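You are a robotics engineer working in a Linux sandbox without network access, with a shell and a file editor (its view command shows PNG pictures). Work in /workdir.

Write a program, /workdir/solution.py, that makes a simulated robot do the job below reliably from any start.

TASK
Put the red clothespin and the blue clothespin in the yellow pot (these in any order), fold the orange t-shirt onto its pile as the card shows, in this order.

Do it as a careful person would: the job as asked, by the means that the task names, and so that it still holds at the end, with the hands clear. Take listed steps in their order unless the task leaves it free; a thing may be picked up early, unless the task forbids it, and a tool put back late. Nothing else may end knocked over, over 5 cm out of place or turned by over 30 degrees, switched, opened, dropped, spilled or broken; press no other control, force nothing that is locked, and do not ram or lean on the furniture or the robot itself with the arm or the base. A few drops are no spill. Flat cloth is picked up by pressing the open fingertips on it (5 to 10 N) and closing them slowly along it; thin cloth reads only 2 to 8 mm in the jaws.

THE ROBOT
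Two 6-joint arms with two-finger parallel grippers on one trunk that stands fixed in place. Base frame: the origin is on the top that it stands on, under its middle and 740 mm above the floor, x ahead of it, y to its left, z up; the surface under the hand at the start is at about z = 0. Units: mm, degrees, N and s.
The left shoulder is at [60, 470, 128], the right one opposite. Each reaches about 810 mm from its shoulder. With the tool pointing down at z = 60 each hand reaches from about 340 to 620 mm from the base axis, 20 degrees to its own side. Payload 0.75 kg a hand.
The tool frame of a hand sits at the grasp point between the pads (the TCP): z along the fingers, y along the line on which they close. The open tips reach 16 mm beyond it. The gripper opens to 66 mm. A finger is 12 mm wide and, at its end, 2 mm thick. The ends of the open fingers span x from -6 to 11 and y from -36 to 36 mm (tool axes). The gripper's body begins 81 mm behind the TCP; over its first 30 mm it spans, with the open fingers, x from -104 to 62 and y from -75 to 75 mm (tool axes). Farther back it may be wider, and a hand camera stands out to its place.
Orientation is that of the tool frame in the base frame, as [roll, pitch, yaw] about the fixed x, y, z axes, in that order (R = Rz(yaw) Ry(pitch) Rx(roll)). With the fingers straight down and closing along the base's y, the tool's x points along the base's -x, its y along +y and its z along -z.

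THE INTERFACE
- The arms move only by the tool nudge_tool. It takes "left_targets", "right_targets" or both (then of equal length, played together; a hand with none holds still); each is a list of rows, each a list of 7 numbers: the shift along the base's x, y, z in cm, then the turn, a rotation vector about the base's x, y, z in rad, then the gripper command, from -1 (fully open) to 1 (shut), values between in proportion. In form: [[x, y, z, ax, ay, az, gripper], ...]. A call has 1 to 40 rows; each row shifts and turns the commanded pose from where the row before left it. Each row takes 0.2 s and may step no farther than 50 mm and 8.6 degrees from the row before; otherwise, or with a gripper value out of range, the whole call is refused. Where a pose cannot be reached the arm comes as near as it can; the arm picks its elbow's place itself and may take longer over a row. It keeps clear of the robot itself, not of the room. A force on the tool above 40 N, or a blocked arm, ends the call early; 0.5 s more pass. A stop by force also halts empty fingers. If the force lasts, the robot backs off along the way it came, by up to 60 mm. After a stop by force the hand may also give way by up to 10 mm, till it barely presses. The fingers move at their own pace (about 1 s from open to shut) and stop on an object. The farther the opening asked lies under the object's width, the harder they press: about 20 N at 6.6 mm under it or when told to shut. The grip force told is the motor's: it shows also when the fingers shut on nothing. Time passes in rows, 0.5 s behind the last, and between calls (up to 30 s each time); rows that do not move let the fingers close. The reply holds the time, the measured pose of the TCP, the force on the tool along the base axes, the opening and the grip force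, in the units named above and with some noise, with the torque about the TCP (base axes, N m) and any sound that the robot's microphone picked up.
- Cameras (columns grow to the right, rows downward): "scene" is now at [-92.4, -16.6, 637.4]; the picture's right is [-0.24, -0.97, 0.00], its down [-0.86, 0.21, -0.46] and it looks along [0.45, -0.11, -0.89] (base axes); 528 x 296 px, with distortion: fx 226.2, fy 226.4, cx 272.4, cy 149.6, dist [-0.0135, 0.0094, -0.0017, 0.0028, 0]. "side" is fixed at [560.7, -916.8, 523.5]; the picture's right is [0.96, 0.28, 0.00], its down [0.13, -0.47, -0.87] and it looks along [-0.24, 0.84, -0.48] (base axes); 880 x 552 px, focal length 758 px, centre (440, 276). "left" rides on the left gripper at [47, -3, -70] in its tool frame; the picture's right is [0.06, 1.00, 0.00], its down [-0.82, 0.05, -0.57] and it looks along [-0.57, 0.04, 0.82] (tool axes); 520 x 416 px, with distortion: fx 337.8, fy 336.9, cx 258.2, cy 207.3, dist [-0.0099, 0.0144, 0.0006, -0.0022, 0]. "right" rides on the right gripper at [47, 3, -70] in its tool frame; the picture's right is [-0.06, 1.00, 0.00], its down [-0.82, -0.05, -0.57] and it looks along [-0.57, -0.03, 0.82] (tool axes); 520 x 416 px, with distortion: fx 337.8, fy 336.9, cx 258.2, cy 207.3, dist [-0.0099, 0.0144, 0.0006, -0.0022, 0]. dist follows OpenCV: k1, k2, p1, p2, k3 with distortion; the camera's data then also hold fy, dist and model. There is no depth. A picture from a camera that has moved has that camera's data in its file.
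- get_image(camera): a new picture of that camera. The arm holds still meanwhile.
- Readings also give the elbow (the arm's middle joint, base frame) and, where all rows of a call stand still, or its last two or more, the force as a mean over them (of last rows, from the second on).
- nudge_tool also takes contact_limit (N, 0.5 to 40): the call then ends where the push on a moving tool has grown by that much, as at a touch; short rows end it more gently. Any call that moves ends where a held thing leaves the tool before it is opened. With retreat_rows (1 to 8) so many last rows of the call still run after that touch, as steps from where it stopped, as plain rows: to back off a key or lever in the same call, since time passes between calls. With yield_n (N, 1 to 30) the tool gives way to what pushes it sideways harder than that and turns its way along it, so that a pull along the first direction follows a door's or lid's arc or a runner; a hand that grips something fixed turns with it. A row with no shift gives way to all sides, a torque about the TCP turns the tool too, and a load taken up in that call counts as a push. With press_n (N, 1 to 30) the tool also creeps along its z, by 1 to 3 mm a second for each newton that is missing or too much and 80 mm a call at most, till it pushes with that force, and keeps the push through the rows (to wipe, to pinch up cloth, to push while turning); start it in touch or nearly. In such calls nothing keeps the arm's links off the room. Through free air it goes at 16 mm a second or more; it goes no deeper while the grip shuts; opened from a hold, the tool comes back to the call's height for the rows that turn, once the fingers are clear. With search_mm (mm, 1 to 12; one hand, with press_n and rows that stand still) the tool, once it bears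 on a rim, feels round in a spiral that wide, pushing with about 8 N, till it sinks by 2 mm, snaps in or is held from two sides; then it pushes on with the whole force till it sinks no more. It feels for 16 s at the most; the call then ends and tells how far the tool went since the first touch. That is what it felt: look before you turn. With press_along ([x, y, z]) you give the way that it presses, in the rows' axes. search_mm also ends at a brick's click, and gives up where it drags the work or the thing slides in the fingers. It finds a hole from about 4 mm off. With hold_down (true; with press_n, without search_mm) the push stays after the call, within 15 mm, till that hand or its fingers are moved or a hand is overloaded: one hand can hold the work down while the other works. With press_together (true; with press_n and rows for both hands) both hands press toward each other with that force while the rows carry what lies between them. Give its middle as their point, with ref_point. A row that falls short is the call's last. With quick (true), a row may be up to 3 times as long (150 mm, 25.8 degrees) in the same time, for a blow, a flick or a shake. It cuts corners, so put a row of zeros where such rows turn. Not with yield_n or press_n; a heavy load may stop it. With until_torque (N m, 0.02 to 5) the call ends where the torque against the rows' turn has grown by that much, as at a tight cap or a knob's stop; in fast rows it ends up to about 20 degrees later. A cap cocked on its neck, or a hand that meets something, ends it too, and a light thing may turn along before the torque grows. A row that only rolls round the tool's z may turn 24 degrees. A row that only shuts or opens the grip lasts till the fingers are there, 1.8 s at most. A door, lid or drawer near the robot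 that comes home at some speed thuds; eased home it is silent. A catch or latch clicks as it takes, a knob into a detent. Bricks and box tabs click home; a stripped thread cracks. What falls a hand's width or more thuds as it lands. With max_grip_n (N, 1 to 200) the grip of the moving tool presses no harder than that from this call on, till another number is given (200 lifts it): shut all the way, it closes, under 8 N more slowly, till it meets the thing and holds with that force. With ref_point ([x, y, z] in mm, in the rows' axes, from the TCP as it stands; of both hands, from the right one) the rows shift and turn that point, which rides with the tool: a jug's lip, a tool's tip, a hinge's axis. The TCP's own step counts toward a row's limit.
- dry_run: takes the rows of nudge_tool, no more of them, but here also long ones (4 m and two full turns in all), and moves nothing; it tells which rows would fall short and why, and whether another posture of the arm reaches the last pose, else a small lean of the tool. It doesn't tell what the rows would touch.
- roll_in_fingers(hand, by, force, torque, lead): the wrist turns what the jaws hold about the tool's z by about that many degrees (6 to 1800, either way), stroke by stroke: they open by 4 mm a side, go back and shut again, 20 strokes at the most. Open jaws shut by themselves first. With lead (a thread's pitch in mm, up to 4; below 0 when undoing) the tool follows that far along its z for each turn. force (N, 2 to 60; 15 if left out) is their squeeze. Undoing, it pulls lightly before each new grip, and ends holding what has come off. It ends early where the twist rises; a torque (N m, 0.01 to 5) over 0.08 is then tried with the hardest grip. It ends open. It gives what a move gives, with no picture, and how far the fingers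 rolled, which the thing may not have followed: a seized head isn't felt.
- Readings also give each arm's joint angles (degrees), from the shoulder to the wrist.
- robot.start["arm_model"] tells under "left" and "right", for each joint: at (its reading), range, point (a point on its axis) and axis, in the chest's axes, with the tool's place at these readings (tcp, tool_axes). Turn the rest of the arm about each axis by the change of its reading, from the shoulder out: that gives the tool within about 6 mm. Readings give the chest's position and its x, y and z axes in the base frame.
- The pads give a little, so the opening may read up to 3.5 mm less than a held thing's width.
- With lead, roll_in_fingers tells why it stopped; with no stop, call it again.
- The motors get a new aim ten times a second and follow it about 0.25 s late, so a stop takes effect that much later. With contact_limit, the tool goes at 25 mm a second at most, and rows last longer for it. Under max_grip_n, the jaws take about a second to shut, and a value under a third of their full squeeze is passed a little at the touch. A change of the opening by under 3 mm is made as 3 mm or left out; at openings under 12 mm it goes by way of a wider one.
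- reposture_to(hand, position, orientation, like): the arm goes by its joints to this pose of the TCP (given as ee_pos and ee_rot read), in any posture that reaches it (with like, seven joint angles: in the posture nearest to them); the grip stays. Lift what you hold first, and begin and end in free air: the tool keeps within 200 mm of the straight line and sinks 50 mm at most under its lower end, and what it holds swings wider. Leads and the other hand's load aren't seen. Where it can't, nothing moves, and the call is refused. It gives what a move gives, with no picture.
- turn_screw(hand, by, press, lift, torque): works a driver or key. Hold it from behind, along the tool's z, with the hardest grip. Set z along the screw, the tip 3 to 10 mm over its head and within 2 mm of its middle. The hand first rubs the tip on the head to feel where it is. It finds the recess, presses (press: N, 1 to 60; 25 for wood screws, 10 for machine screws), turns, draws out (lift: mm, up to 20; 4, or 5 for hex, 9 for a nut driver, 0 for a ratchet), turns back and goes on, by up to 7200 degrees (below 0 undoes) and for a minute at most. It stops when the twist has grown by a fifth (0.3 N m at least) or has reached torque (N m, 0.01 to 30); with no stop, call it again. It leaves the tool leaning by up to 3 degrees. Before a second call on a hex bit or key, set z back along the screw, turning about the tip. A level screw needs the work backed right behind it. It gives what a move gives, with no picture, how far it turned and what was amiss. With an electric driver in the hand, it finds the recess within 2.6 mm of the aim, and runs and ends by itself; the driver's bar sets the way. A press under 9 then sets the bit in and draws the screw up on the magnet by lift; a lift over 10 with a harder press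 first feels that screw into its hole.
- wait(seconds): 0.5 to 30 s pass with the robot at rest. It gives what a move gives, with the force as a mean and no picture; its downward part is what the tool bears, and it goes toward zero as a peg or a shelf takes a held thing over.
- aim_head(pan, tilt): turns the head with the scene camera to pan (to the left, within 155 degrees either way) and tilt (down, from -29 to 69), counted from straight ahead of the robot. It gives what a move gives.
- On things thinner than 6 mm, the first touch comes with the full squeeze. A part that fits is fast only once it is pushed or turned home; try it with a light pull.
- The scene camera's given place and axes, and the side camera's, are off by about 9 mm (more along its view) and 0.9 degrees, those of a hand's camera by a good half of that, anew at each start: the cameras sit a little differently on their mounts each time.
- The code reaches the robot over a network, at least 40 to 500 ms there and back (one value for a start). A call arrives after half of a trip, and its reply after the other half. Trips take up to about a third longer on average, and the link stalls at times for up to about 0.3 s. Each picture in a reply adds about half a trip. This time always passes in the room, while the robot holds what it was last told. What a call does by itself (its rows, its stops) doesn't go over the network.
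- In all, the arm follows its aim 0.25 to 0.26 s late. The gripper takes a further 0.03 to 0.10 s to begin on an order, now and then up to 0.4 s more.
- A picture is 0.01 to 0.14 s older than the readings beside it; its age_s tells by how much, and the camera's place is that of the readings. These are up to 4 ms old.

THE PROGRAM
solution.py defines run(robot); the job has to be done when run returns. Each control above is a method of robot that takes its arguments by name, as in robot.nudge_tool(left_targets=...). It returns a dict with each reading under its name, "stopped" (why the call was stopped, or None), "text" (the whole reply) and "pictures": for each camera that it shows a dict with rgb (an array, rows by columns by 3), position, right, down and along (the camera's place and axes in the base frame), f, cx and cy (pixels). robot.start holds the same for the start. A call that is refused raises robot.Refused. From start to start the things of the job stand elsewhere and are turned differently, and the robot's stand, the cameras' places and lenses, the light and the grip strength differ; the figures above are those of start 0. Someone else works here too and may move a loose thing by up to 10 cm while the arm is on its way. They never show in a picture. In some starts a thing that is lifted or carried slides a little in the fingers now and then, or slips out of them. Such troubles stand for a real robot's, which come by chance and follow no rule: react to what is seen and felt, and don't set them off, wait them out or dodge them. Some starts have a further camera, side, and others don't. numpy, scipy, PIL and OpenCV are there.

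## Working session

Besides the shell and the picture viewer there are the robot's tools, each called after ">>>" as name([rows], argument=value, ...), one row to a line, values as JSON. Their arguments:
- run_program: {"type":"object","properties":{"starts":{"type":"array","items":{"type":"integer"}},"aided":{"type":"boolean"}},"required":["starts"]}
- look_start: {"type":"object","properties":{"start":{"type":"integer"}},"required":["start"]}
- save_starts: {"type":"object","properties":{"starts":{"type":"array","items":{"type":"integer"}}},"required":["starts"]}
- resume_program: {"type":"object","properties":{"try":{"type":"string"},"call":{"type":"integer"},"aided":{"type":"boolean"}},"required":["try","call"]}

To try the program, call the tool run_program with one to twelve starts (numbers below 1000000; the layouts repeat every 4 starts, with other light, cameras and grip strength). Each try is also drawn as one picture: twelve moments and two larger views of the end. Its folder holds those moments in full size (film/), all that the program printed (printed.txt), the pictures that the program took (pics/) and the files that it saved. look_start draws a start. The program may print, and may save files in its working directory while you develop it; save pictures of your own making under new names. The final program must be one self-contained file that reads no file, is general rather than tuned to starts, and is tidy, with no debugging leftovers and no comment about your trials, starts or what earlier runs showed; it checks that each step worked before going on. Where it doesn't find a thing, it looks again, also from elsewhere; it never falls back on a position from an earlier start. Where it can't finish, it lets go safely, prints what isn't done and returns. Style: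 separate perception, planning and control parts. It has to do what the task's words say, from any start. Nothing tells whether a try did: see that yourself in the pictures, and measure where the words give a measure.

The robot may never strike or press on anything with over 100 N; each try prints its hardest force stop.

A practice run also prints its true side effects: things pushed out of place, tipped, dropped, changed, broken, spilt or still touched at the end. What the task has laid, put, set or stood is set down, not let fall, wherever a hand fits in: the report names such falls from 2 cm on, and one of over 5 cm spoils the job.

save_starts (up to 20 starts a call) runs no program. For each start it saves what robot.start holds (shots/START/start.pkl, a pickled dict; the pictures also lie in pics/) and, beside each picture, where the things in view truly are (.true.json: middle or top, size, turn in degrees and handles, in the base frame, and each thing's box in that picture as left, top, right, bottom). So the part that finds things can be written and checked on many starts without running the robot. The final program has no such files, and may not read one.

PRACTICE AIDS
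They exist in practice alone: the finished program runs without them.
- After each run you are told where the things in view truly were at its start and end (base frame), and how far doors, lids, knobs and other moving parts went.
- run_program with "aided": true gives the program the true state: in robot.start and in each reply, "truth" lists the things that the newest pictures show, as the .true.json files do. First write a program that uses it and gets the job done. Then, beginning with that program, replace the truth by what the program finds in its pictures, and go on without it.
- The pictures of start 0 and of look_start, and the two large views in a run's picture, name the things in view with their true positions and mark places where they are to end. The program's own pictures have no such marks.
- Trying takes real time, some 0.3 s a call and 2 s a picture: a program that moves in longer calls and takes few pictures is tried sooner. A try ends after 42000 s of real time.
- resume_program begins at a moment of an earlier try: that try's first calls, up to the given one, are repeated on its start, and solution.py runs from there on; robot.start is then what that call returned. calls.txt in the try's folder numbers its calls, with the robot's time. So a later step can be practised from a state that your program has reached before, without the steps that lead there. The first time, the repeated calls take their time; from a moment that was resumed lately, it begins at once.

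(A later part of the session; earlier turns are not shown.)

View /workdir/tmp/a0.png

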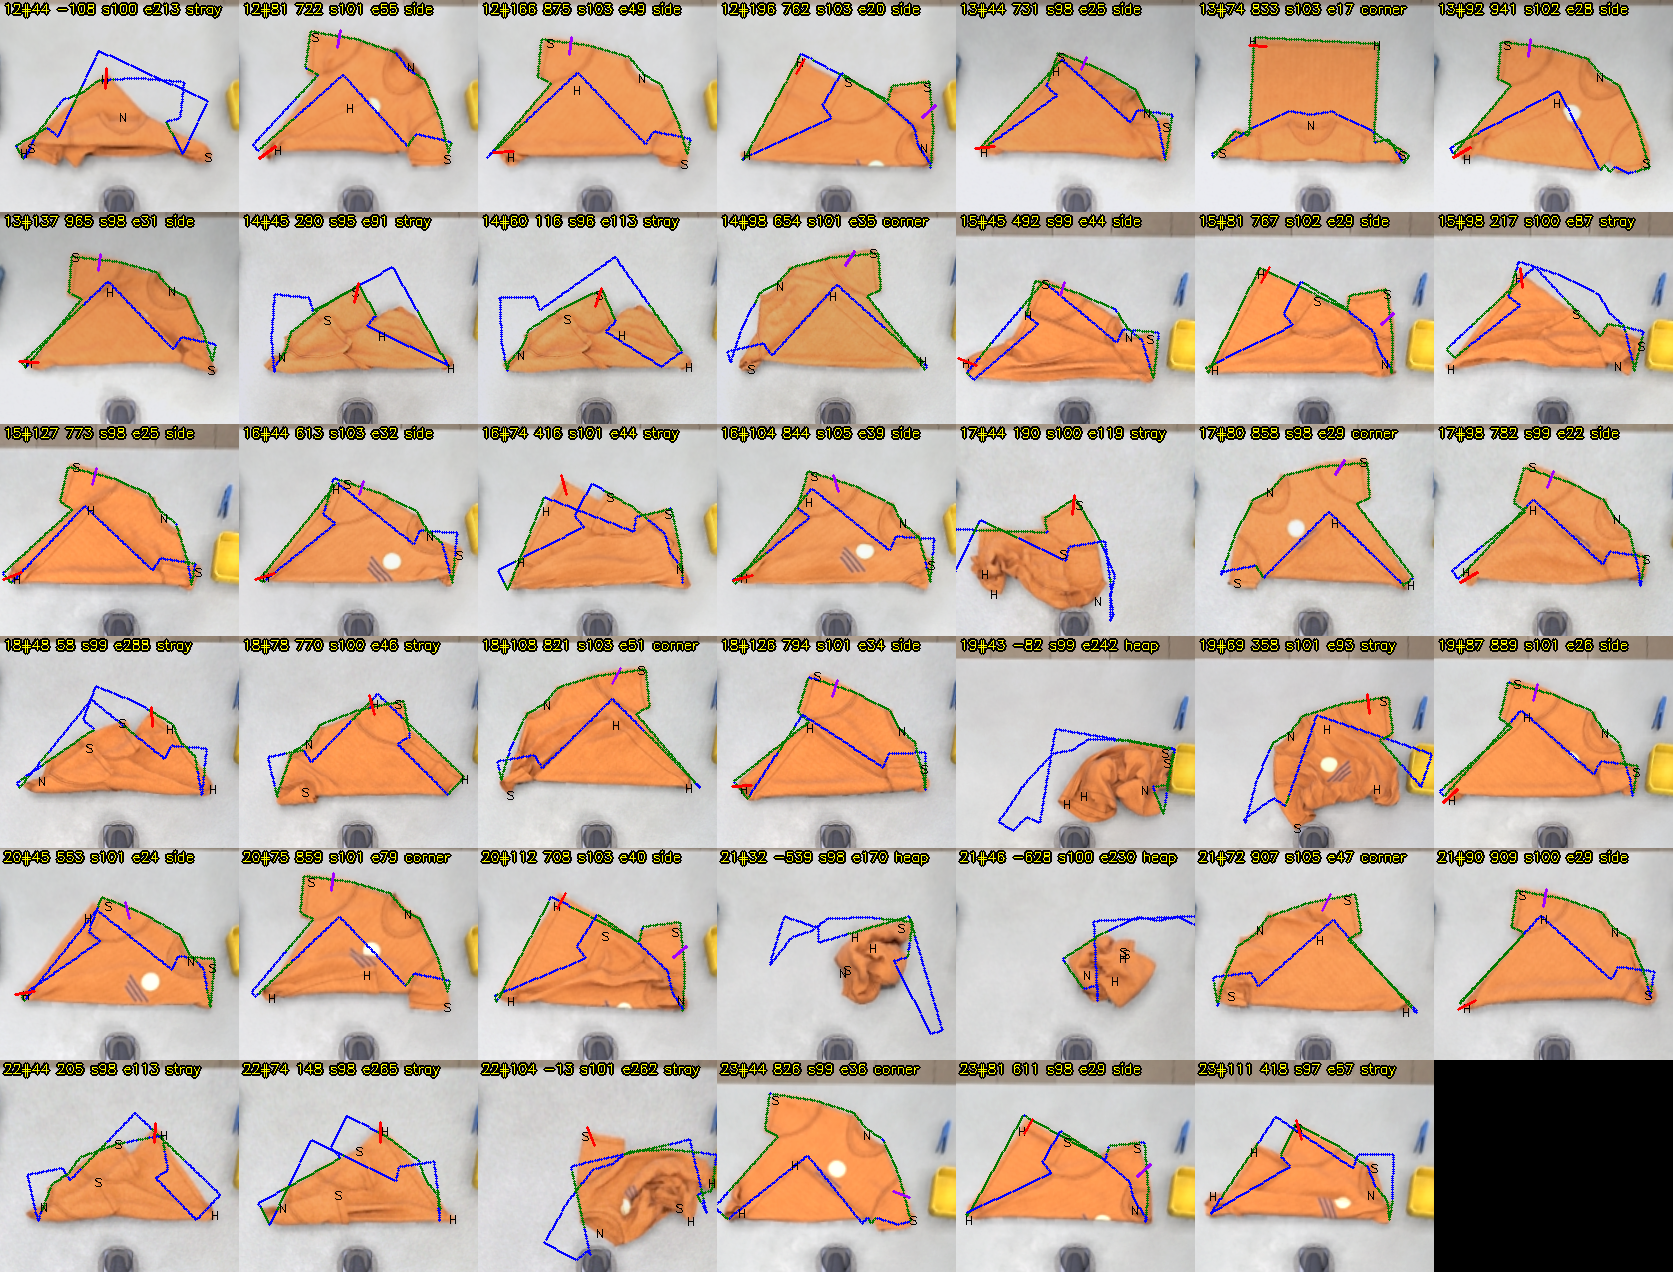

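```bash
cd /workdir && wc -l p/*.py && cat p/1geometry.py p/2perception.py
```

```text
  109 p/1geometry.py
  366 p/2perception.py
  384 p/3planning.py
  187 p/4control.py
  313 p/5task.py
   77 p/dev.py
 1436 total
"""Puts the two clothespins in the pot, then folds the orange t-shirt onto its pile.

The shirt is unfolded by hanging it from its tips, laid out face down between pot and pile, and
folded as on the card. Only one hand reaches the pile, so the pile is slid to where both hands can
lay the folded shirt on it, and slid back afterwards. Units: mm, degrees and N, in the base frame.
"""
import math
from collections import namedtuple

import cv2
import numpy as np
from scipy.optimize import least_squares
from scipy.spatial import cKDTree
from scipy.spatial.transform import Rotation


class Trouble(Exception):
    """A step that did not work."""


# ================================================================ geometry

UP = np.array([0., 0., 1.])
AHEAD, LEFT = np.eye(2)


def norm(vector):
    return float(np.linalg.norm(vector))


def unit(vector):
    return np.asarray(vector, float) / max(norm(vector), 1e-9)


def heading(vector):
    return math.degrees(math.atan2(vector[1], vector[0]))


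def compass(degrees):
    return np.array([math.cos(math.radians(degrees)), math.sin(math.radians(degrees))])


def turned(vector):
    """A level direction, turned a quarter to the left."""
    return np.array([-vector[1], vector[0]])


def wrap(degrees, period=360.):
    return (degrees + period / 2) % period - period / 2


def point(xy, z):
    return np.array([xy[0], xy[1], z], float)


def spun(vector):
    """The matrix of a rotation vector."""
    return cv2.Rodrigues(np.asarray(vector, float))[0]


def twist_between(first, second):
    return Rotation.from_matrix(second @ first.T).as_rotvec()


class Frame(namedtuple('Frame', 'origin up scale', defaults=(1.,))):
    """A shirt's own axes on the top: v runs along up from the hem's middle, u to the left of it."""

    @property
    def across(self):
        return turned(self.up)

    def way(self, *uv):
        return np.reshape(uv, (-1, 2)).squeeze() @ np.array([self.across, self.up])

    def place(self, *uv):
        return self.origin + self.scale * self.way(*uv)

    def local(self, points):
        return (points - self.origin) @ np.array([self.across, self.up]).T / self.scale


class Line(namedtuple('Line', 'at normal')):
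    def depth(self, points):
        return (points - self.at) @ self.normal

    def mirrored(self, points):
        return points - 2 * np.multiply.outer(self.depth(points), self.normal)

    def mirrored_ways(self, ways):
        return self.mirrored(self.at + ways) - self.at


class Box(namedtuple('Box', 'middle axis length width')):
    def corners(self):
        return np.array([self.middle + along * self.axis * self.length / 2 + across * turned(self.axis) * self.width / 2
                         for along, across in ((1, 1), (1, -1), (-1, -1), (-1, 1))])

    def beyond(self, points):
        """How far points lie outside the box; below zero inside it."""
        local = np.abs((points - self.middle) @ np.array([self.axis, turned(self.axis)]).T)
        return (local - [self.length / 2, self.width / 2]).max(-1)

    def facing(self, way):
        """The same box, described by the axis nearest to a direction."""
        if abs(self.axis @ way) < abs(turned(self.axis) @ way):
            return Box(self.middle, turned(self.axis), self.width, self.length).facing(way)
        return self._replace(axis=self.axis * math.copysign(1, self.axis @ way))


# ================================================================ perception

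CELL = 2.
GRID = np.array([-80., -660.]) + CELL * np.stack(np.mgrid[:350, :660], -1)
COLOURS = {'orange': (11, 35, .36), 'yellow': (37, 68, .4), 'red': (-20, 10, .36),
           'blue': (195, 245, .32), 'green': (80, 175, .09)}    # hue from, hue to, least saturation
PIN_HEIGHT, POT_HEIGHT, PILE_HEIGHT = 17., 40., 42.

# Half of the spread shirt's outline as (u, v): each part with the corner at which it ends.
HALF_OUTLINE = (('hem', (156, 0)), ('side', (157, 247)), ('armpit', (194, 238)), ('cuff', (248, 315)),
                ('sleeve', (146, 382)), ('shoulder', (52, 425)), ('neck', (0, 416)))
TELLING = {'hem': .6, 'side': .6, 'armpit': 2., 'cuff': 1.6, 'sleeve': 1.2, 'shoulder': 1., 'neck': 1.4}
SHIRT_LENGTH = 425.
CHEST_PRINT = (0., 308.)


class View:
    """One picture with its camera's geometry."""

    def __init__(self, picture, shift=(0., 0., 0.), twist=np.eye(3)):
        self.rgb = np.asarray(picture['rgb'])
        self.eye = np.asarray(picture['position'], float) + shift
        self.axes = twist @ np.column_stack([picture[name] for name in ('right', 'down', 'along')])
        self.lens = np.array([[picture['f'], 0, picture['cx']],
                              [0, picture.get('fy', picture['f']), picture['cy']], [0, 0, 1.]])
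        self.dist = np.asarray(picture.get('dist', np.zeros(5)), float)

    def pixels(self, points):
        local = (np.asarray(points, float) - self.eye) @ self.axes
        x, y = np.moveaxis(np.clip(local[..., :2] / np.maximum(local[..., 2:], 1e-3), -2.5, 2.5), -1, 0)
        k1, k2, p1, p2, k3 = self.dist
        r2 = x * x + y * y
        radial = 1 + r2 * (k1 + r2 * (k2 + r2 * k3))
        bent = np.stack([x * radial + 2 * p1 * x * y + p2 * (r2 + 2 * x * x),
                         y * radial + p1 * (r2 + 2 * y * y) + 2 * p2 * x * y], -1)
        return bent * np.diag(self.lens)[:2] + self.lens[:2, 2]

    def sample(self, image, points):
        return cv2.remap(image, self.pixels(points).astype(np.float32), None, cv2.INTER_LINEAR)

    def table_white(self):
        """The colour of the bare top, by which a picture's cast is taken out."""
        colours = self.sample(self.rgb, np.insert(GRID[70:240:2, 80:-80:2], 2, 0, -1)).reshape(-1, 3).astype(float)
        pale = colours[(np.ptp(colours, axis=1) < .3 * colours.max(1)) & (colours.min(1) > 60)]
        if len(pale) < 50:
            return np.full(3, 200.)
        return np.median(pale[pale.sum(1) >= np.median(pale.sum(1))], 0)


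class Sheet:
    """A picture redrawn on a plane, true to scale for things in that plane."""

    def __init__(self, view, white, points):
        rgb = view.sample((view.rgb / white).astype(np.float32), points)
        hue, self.saturation, self.value = cv2.split(cv2.cvtColor(rgb, cv2.COLOR_RGB2HSV))
        self.hue = wrap(hue - 120) + 120

    def mask(self, colour):
        first, last, least = COLOURS[colour]
        return (self.hue > first) & (self.hue < last) & (self.saturation > least) & (self.value > .12)


def grown(mask, by):
    size = 2 * int(round(abs(by) / CELL)) + 1
    change = cv2.dilate if by > 0 else cv2.erode
    return change(mask.astype(np.uint8), cv2.getStructuringElement(cv2.MORPH_ELLIPSE, (size, size))) > 0


def patches(mask):
    """The largest connected parts of a mask, largest first."""
    count, labels, stats, _ = cv2.connectedComponentsWithStats(mask.astype(np.uint8))
    return [labels == 1 + index for index in np.argsort(-stats[1:count, cv2.CC_STAT_AREA])[:6]]


def area(mask):
    return mask.sum() * CELL ** 2


def solid(mask, least):
    """The largest patch of a mask without specks and holes, or None if it is under an area."""
    for patch in patches(grown(grown(grown(mask, -2), 4), -2))[:1]:
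        rim = cv2.findContours(patch.astype(np.uint8), cv2.RETR_EXTERNAL, cv2.CHAIN_APPROX_SIMPLE)[0]
        whole = cv2.fillPoly(np.zeros(patch.shape, np.uint8), rim, 1) > 0
        if area(whole) > least:
            return whole
    return None


def rim_of(mask):
    """The points of a patch's outline with their outward directions."""
    rim = max(cv2.findContours(mask.astype(np.uint8), cv2.RETR_EXTERNAL, cv2.CHAIN_APPROX_NONE)[0], key=len)
    columns, rows = rim[::2, 0].T
    slope = np.stack(np.gradient(cv2.GaussianBlur(mask.astype(np.float32), (0, 0), 2.)), -1)[rows, columns]
    normals = -slope / np.maximum(np.linalg.norm(slope, axis=1, keepdims=True), 1e-6)
    return GRID[rows, columns] + normals * CELL / 2, normals


def box_of(mask):
    """The box along a patch's straight sides; round corners and small bumps do not count."""
    points, normals = rim_of(mask)
    angles = np.degrees(np.arctan2(normals[:, 1], normals[:, 0]))
    angle = max(range(90), key=lambda tried: np.sum(np.abs(wrap(angles - tried, 90)) < 10))
    for _ in range(3):
        ways = np.array([compass(angle + quarter) for quarter in (0, 90, 180, 270)])
        sides = [points[normals @ way > .9] if np.sum(normals @ way > .9) > 3 else points for way in ways]
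        reach = [np.percentile(side @ way, 60) for side, way in zip(sides, ways)]
        moments = np.zeros(2)
        for side, way, far in zip(sides, ways, reach):
            near = side[np.abs(side @ way - far) < 7]
            if len(near) > 3:
                along, out = (near - near.mean(0)) @ turned(way), (near - near.mean(0)) @ way
                moments += along @ along, -along @ out
        angle += heading(moments)
    middle = ways[0] * (reach[0] - reach[2]) / 2 + ways[1] * (reach[1] - reach[3]) / 2
    return Box(middle, ways[0], reach[0] + reach[2], reach[1] + reach[3])


def shirt_model(step=6.):
    """Points along the spread shirt's outline, their outward directions, their parts, and the polygon."""
    points, normals, parts = [], [], []
    corners = np.array([(0, 0)] + [corner for _, corner in HALF_OUTLINE], float)
    for side in (1, -1):
        for (part, _), start, end in zip(HALF_OUTLINE, corners, corners[1:]):
            count = round(norm(end - start) / step)
            points += [(start + (end - start) * (index + .5) / count) * (side, 1) for index in range(count)]
            normals += [-turned(unit(end - start)) * (side, 1)] * count
            parts += [(part, side)] * count
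    return np.array(points), np.array(normals), parts, np.vstack([corners, corners[-2:0:-1] * (-1, 1)])


MODEL_POINTS, MODEL_NORMALS, MODEL_PARTS, MODEL_POLYGON = shirt_model()
MODEL_WEIGHTS = np.array([TELLING[part] for part, _ in MODEL_PARTS])


def drawn(polygon):
    cells = np.round((polygon - GRID[0, 0]) / CELL).astype(np.int32)[:, ::-1]
    return cv2.fillPoly(np.zeros(GRID.shape[:2], np.uint8), [cells], 1) > 0


def likely_frames(points, normals, crease, count=16, cell=10., size=140):
    """Lets each pair of like-facing points of picture and model vote for where the shirt lies."""
    corner = points.mean(0) - cell * size / 2
    middle = np.array([0., SHIRT_LENGTH / 2])
    middles = corner + cell * (np.stack(np.mgrid[:size, :size], -1) + .5)
    found = []
    for angle in range(0, 360, 4):
        frame = Frame(np.zeros(2), compass(angle))
        seen, modelled = np.nonzero(normals @ frame.way(MODEL_NORMALS).T > .96)
        cells = ((points[seen] - frame.way(MODEL_POINTS - middle)[modelled] - corner) / cell).astype(int)
        votes = np.bincount(np.clip(cells, 0, size - 1) @ (size, 1), MODEL_WEIGHTS[modelled], size * size)
        votes = cv2.GaussianBlur(votes.reshape(size, size), (3, 3), .7)
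        votes[crease.depth(middles) < (90 if abs(frame.up @ crease.normal) < .24 else -15)] = 0
        for _ in range(2):
            row, column = np.unravel_index(votes.argmax(), votes.shape)
            found.append((votes[row, column], frame._replace(origin=middles[row, column] - frame.way(middle))))
            votes[max(row - 4, 0):row + 5, max(column - 4, 0):column + 5] = 0
    frames = []
    for _, frame in sorted(found, key=lambda entry: -entry[0]):
        if not any(frame.up @ kept.up > .985 and norm(frame.place(middle) - kept.place(middle)) < 40 for kept in frames):
            frames.append(frame)
        if len(frames) == count:
            break
    return frames


def straight_edge(points, normals, outward):
    """The line along the longest straight piece of an outline that faces about outward."""
    facing = points[normals @ outward > .8]
    if len(facing) < 8:
        raise Trouble('no straight edge is seen')

    def along(angle):
        depths = facing @ compass(angle)
        near = np.abs(depths - depths[:, None]) < 4
        return facing[near[near.sum(1).argmax()]]

    piece = max((along(heading(outward) + change) for change in range(-20, 21, 2)), key=len)
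    normal = np.linalg.eigh(np.cov(piece.T))[1][:, 0]
    return Line(piece.mean(0), normal * math.copysign(1, -normal @ outward))


class Fit(namedtuple('Fit', 'frame crease score found')):
    """The shirt as a flat model whose part before the crease is folded over; found marks its outline's points."""

    def place(self, u, v):
        at = self.frame.place(u, v)
        return at if self.crease.depth(at) > 0 else self.crease.mirrored(at)

    def way(self, u, v, way):
        way = self.frame.way(way)
        return way if self.crease.depth(self.frame.place(u, v)) > 0 else self.crease.mirrored_ways(way)

    def seen(self, part, side, near=None):
        """The share of a part of the outline that was found; of all of it, or of what is near a point (u, v)."""
        chosen = np.array([name == (part, side) for name in MODEL_PARTS])
        if near is not None:
            chosen &= np.linalg.norm(MODEL_POINTS - near, axis=1) < 90
        return self.found[chosen].mean()

    def overlap(self, u, v):
        """How deep a point lies within the part on the crease's other side; below zero clear of it."""
        twin = self.frame.local(self.crease.mirrored(self.frame.place(u, v)))
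        return cv2.pointPolygonTest(MODEL_POLYGON.astype(np.float32), tuple(twin.tolist()), True)


def fit_shirt(mask):
    """Lays the model on a patch, as a shirt comes to lie that is drawn toward the robot by two points."""
    points, normals = rim_of(mask)
    crease = straight_edge(points, normals, -AHEAD)
    free = (crease.depth(points) > 14) | (normals @ crease.normal > -.7)
    points = np.vstack([points[free], crease.mirrored(points[free])])
    normals = np.vstack([normals[free], crease.mirrored_ways(normals[free])])
    tree = cKDTree(np.hstack([points, normals * 16]))
    beyond, wide = crease.depth(GRID) > 0, grown(mask, 10)

    def refined(frame):
        for reach in (22, 18, 15, 13, 11, 10, 10, 10):
            model, ways = frame.place(MODEL_POINTS), frame.way(MODEL_NORMALS)
            misses, nearest = tree.query(np.hstack([model, ways * 16]))
            weights = np.maximum(1 - (misses / reach) ** 2, 0)[:, None]
            levers = (model - frame.origin) / 200
            effects = np.column_stack([ways, np.sum(levers * ways[:, ::-1] * (1, -1), 1), np.sum(levers * ways, 1)]) * weights
            offsets = np.sum((points[nearest] - model) * ways * weights, 1)
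            change = np.linalg.solve(effects.T @ effects + np.diag([.3, .3, .3, 4]),
                                     effects.T @ offsets - (0, 0, 0, 800 * (frame.scale - 1)))
            frame = Frame(frame.origin + change[:2], compass(heading(frame.up) + math.degrees(change[2] / 200)),
                          frame.scale + change[3] / 200)
        polygon = frame.place(MODEL_POLYGON)
        covered = drawn(polygon) | drawn(crease.mirrored(polygon))
        amiss = area(mask & beyond & ~grown(covered, 10)) / 30 + area(covered & beyond & ~wide) / 60
        return Fit(frame, crease, 6 * MODEL_WEIGHTS @ np.maximum(1 - (misses / 14) ** 2, 0) - amiss, misses < 14)

    return max(map(refined, likely_frames(points, normals, crease)), key=lambda fit: fit.score)


def tip_of(mask, merit):
    """The point of a patch's outline with most merit, and the direction from there into the cloth."""
    points, _ = rim_of(mask)
    tip = points[np.argmax(merit(points))]
    cloth = GRID[mask]
    return tip, unit(cloth[np.linalg.norm(cloth - tip, axis=1) < 45].mean(0) - tip)


def edges_at(mask, frame, v):
    """The least and greatest u that a patch covers at some v, or None."""
    local = frame.local(GRID[mask])
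    row = local[np.abs(local[:, 1] - v) < 5, 0]
    return (row.min(), row.max()) if len(row) else None


class Scene:
    """What one picture shows on the top."""

    def __init__(self, view, edge=None):
        self.view = view
        self.white = view.table_white()
        self.plans = {}
        self.edge = edge or self.front_edge()
        self.top = (GRID[..., 0] > -10) & (GRID[..., 0] < self.edge + 25) & (np.abs(GRID[..., 1]) < 610)

    def plan(self, z):
        if z not in self.plans:
            self.plans[z] = Sheet(self.view, self.white, np.insert(GRID, 2, z, -1))
        return self.plans[z]

    def footprint(self, colour, *heights):
        """What has a colour at all these heights; so the sides of a thick thing do not widen it."""
        return np.all([self.top] + [self.plan(z).mask(colour) for z in heights], 0)

    def front_edge(self):
        """How far ahead the top ends."""
        bare = (self.plan(0).saturation < .09) & (self.plan(0).value > .6)
        share = bare[:, np.abs(GRID[0, :, 1]) < 280].mean(1)
        rows = np.flatnonzero(GRID[:, 0, 0] > 380)[:-5]
        drops = [share[row - 5:row].mean() - share[row:row + 5].mean() for row in rows]
        return float(GRID[rows[np.argmax(drops)], 0, 0])

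    def pot(self):
        mask = solid(self.footprint('yellow', 4, POT_HEIGHT - 2), 4000)
        return None if mask is None else box_of(mask)

    def pile(self):
        mask = solid(self.footprint('green', PILE_HEIGHT - 14, PILE_HEIGHT - 4), 20000)
        return None if mask is None else box_of(mask).facing(AHEAD)

    def stack(self, near):
        """The pile with the folded shirt on it."""
        cloth = [np.any([self.plan(z).mask(colour) for colour in ('blue', 'green', 'orange')], 0)
                 for z in (4, PILE_HEIGHT + 12)]
        mask = solid(cloth[0] & cloth[1] & (near.beyond(GRID) < 80), 20000)
        return None if mask is None else box_of(mask).facing(AHEAD)

    def pin(self, colour, z=PIN_HEIGHT / 2, within=True):
        mask = self.footprint(colour, z) & within
        for other in ('orange', 'green'):
            large = solid(self.footprint(other, z), 9000)
            if large is not None:
                mask &= ~grown(large, 12 if other == 'orange' else 24)
        for patch in patches(grown(mask, 4)):
            if 350 < area(patch & mask) < 3200:
                points = GRID[patch & mask]
                axis = np.linalg.eigh(np.cov(points.T))[1][:, 1]
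                along, across = ((points - points.mean(0)) @ way for way in (axis, turned(axis)))
                if 45 < np.ptp(along) < 110 and np.ptp(across) < 42:
                    middle = points.mean(0) + axis * (along.min() + along.max()) / 2
                    return Box(middle, axis, np.ptp(along), np.ptp(across))
        return None

    def shirt(self, *heights):
        return solid(self.footprint('orange', *heights), 6000)

    def shows_print(self, frame):
        chest = np.linalg.norm(GRID - frame.place(CHEST_PRINT), axis=-1) < 32
        return area(chest & ~self.plan(4).mask('orange')) > 400

    def wrinkles(self, frame):
        """How dark, in percent, the darkest streaks on the shirt's back are."""
        u, v = np.moveaxis(frame.local(GRID), -1, 0)
        cloth = grown(self.plan(4).mask('orange'), -6).astype(np.float32)
        light = np.log(self.plan(4).value + .02) * cloth
        fine, coarse = (cv2.GaussianBlur(light, (0, 0), size) / (cv2.GaussianBlur(cloth, (0, 0), size) + 1e-4)
                        for size in (2., 9.))
        back = (cloth > 0) & (u > -95) & (u < 130) & (v > 40) & (v < 350)
        return 100 * np.percentile((coarse - fine)[back], 99) if back.any() else 100.

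    def hanging_length(self, held):
        """How far the shirt hangs down from a point."""
        way = unit(held[:2] - self.view.eye[:2])
        drop, aside = np.mgrid[0:held[2]:CELL, -170:170:CELL]
        points = held - drop[..., None] * UP + aside[..., None] * point(turned(way), 0)
        mask = solid(Sheet(self.view, self.white, points).mask('orange'), 1000)
        return 0. if mask is None else float(drop[mask].max())


def find_fingertips(view, at, turn):
    """The pixel of the shut fingers' point, which stands dark against the top; None if unclear."""
    tip, root = view.pixels([at, at - 36 * turn[:, 2]])
    way = unit(tip - root)
    scale = norm(at - view.eye) / view.lens[0, 0]
    along, across = np.mgrid[-70:60, -60:61] / scale
    pixels = (tip + along[..., None] * way + across[..., None] * turned(way)).astype(np.float32)
    light = cv2.remap((view.rgb / view.table_white()).max(2).astype(np.float32), pixels, None, cv2.INTER_CUBIC)
    for threshold in (.42, .36, .3):
        dark = light < threshold
        if not dark[:10].any():
            break
        labels = cv2.connectedComponents(dark.astype(np.uint8))[1]
        finger = labels == np.bincount(labels[:10][dark[:10]]).argmax()
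        last = np.flatnonzero(finger.any(1))[-1]
        if 25 < last < 125 and finger[last - 8].sum() <= 26:
            return pixels[last, int(round(np.nonzero(finger[last - 6:last + 1])[1].mean()))]
    return None


def fit_camera(picture, tips, pixels):
    """The shift and turn of a camera that put the fingertips where they were seen."""
    def camera(change):
        return change[:3], spun(change[3:] / 1000)

    def misses(change):
        seen = (View(picture, *camera(change)).pixels(tips) - pixels).ravel()
        return np.r_[seen / np.sqrt(1 + np.abs(seen) / 2) / 1.2, change[:3] / 8, change[3:] / 14]

    return camera(least_squares(misses, np.zeros(6), x_scale=10).x)
```

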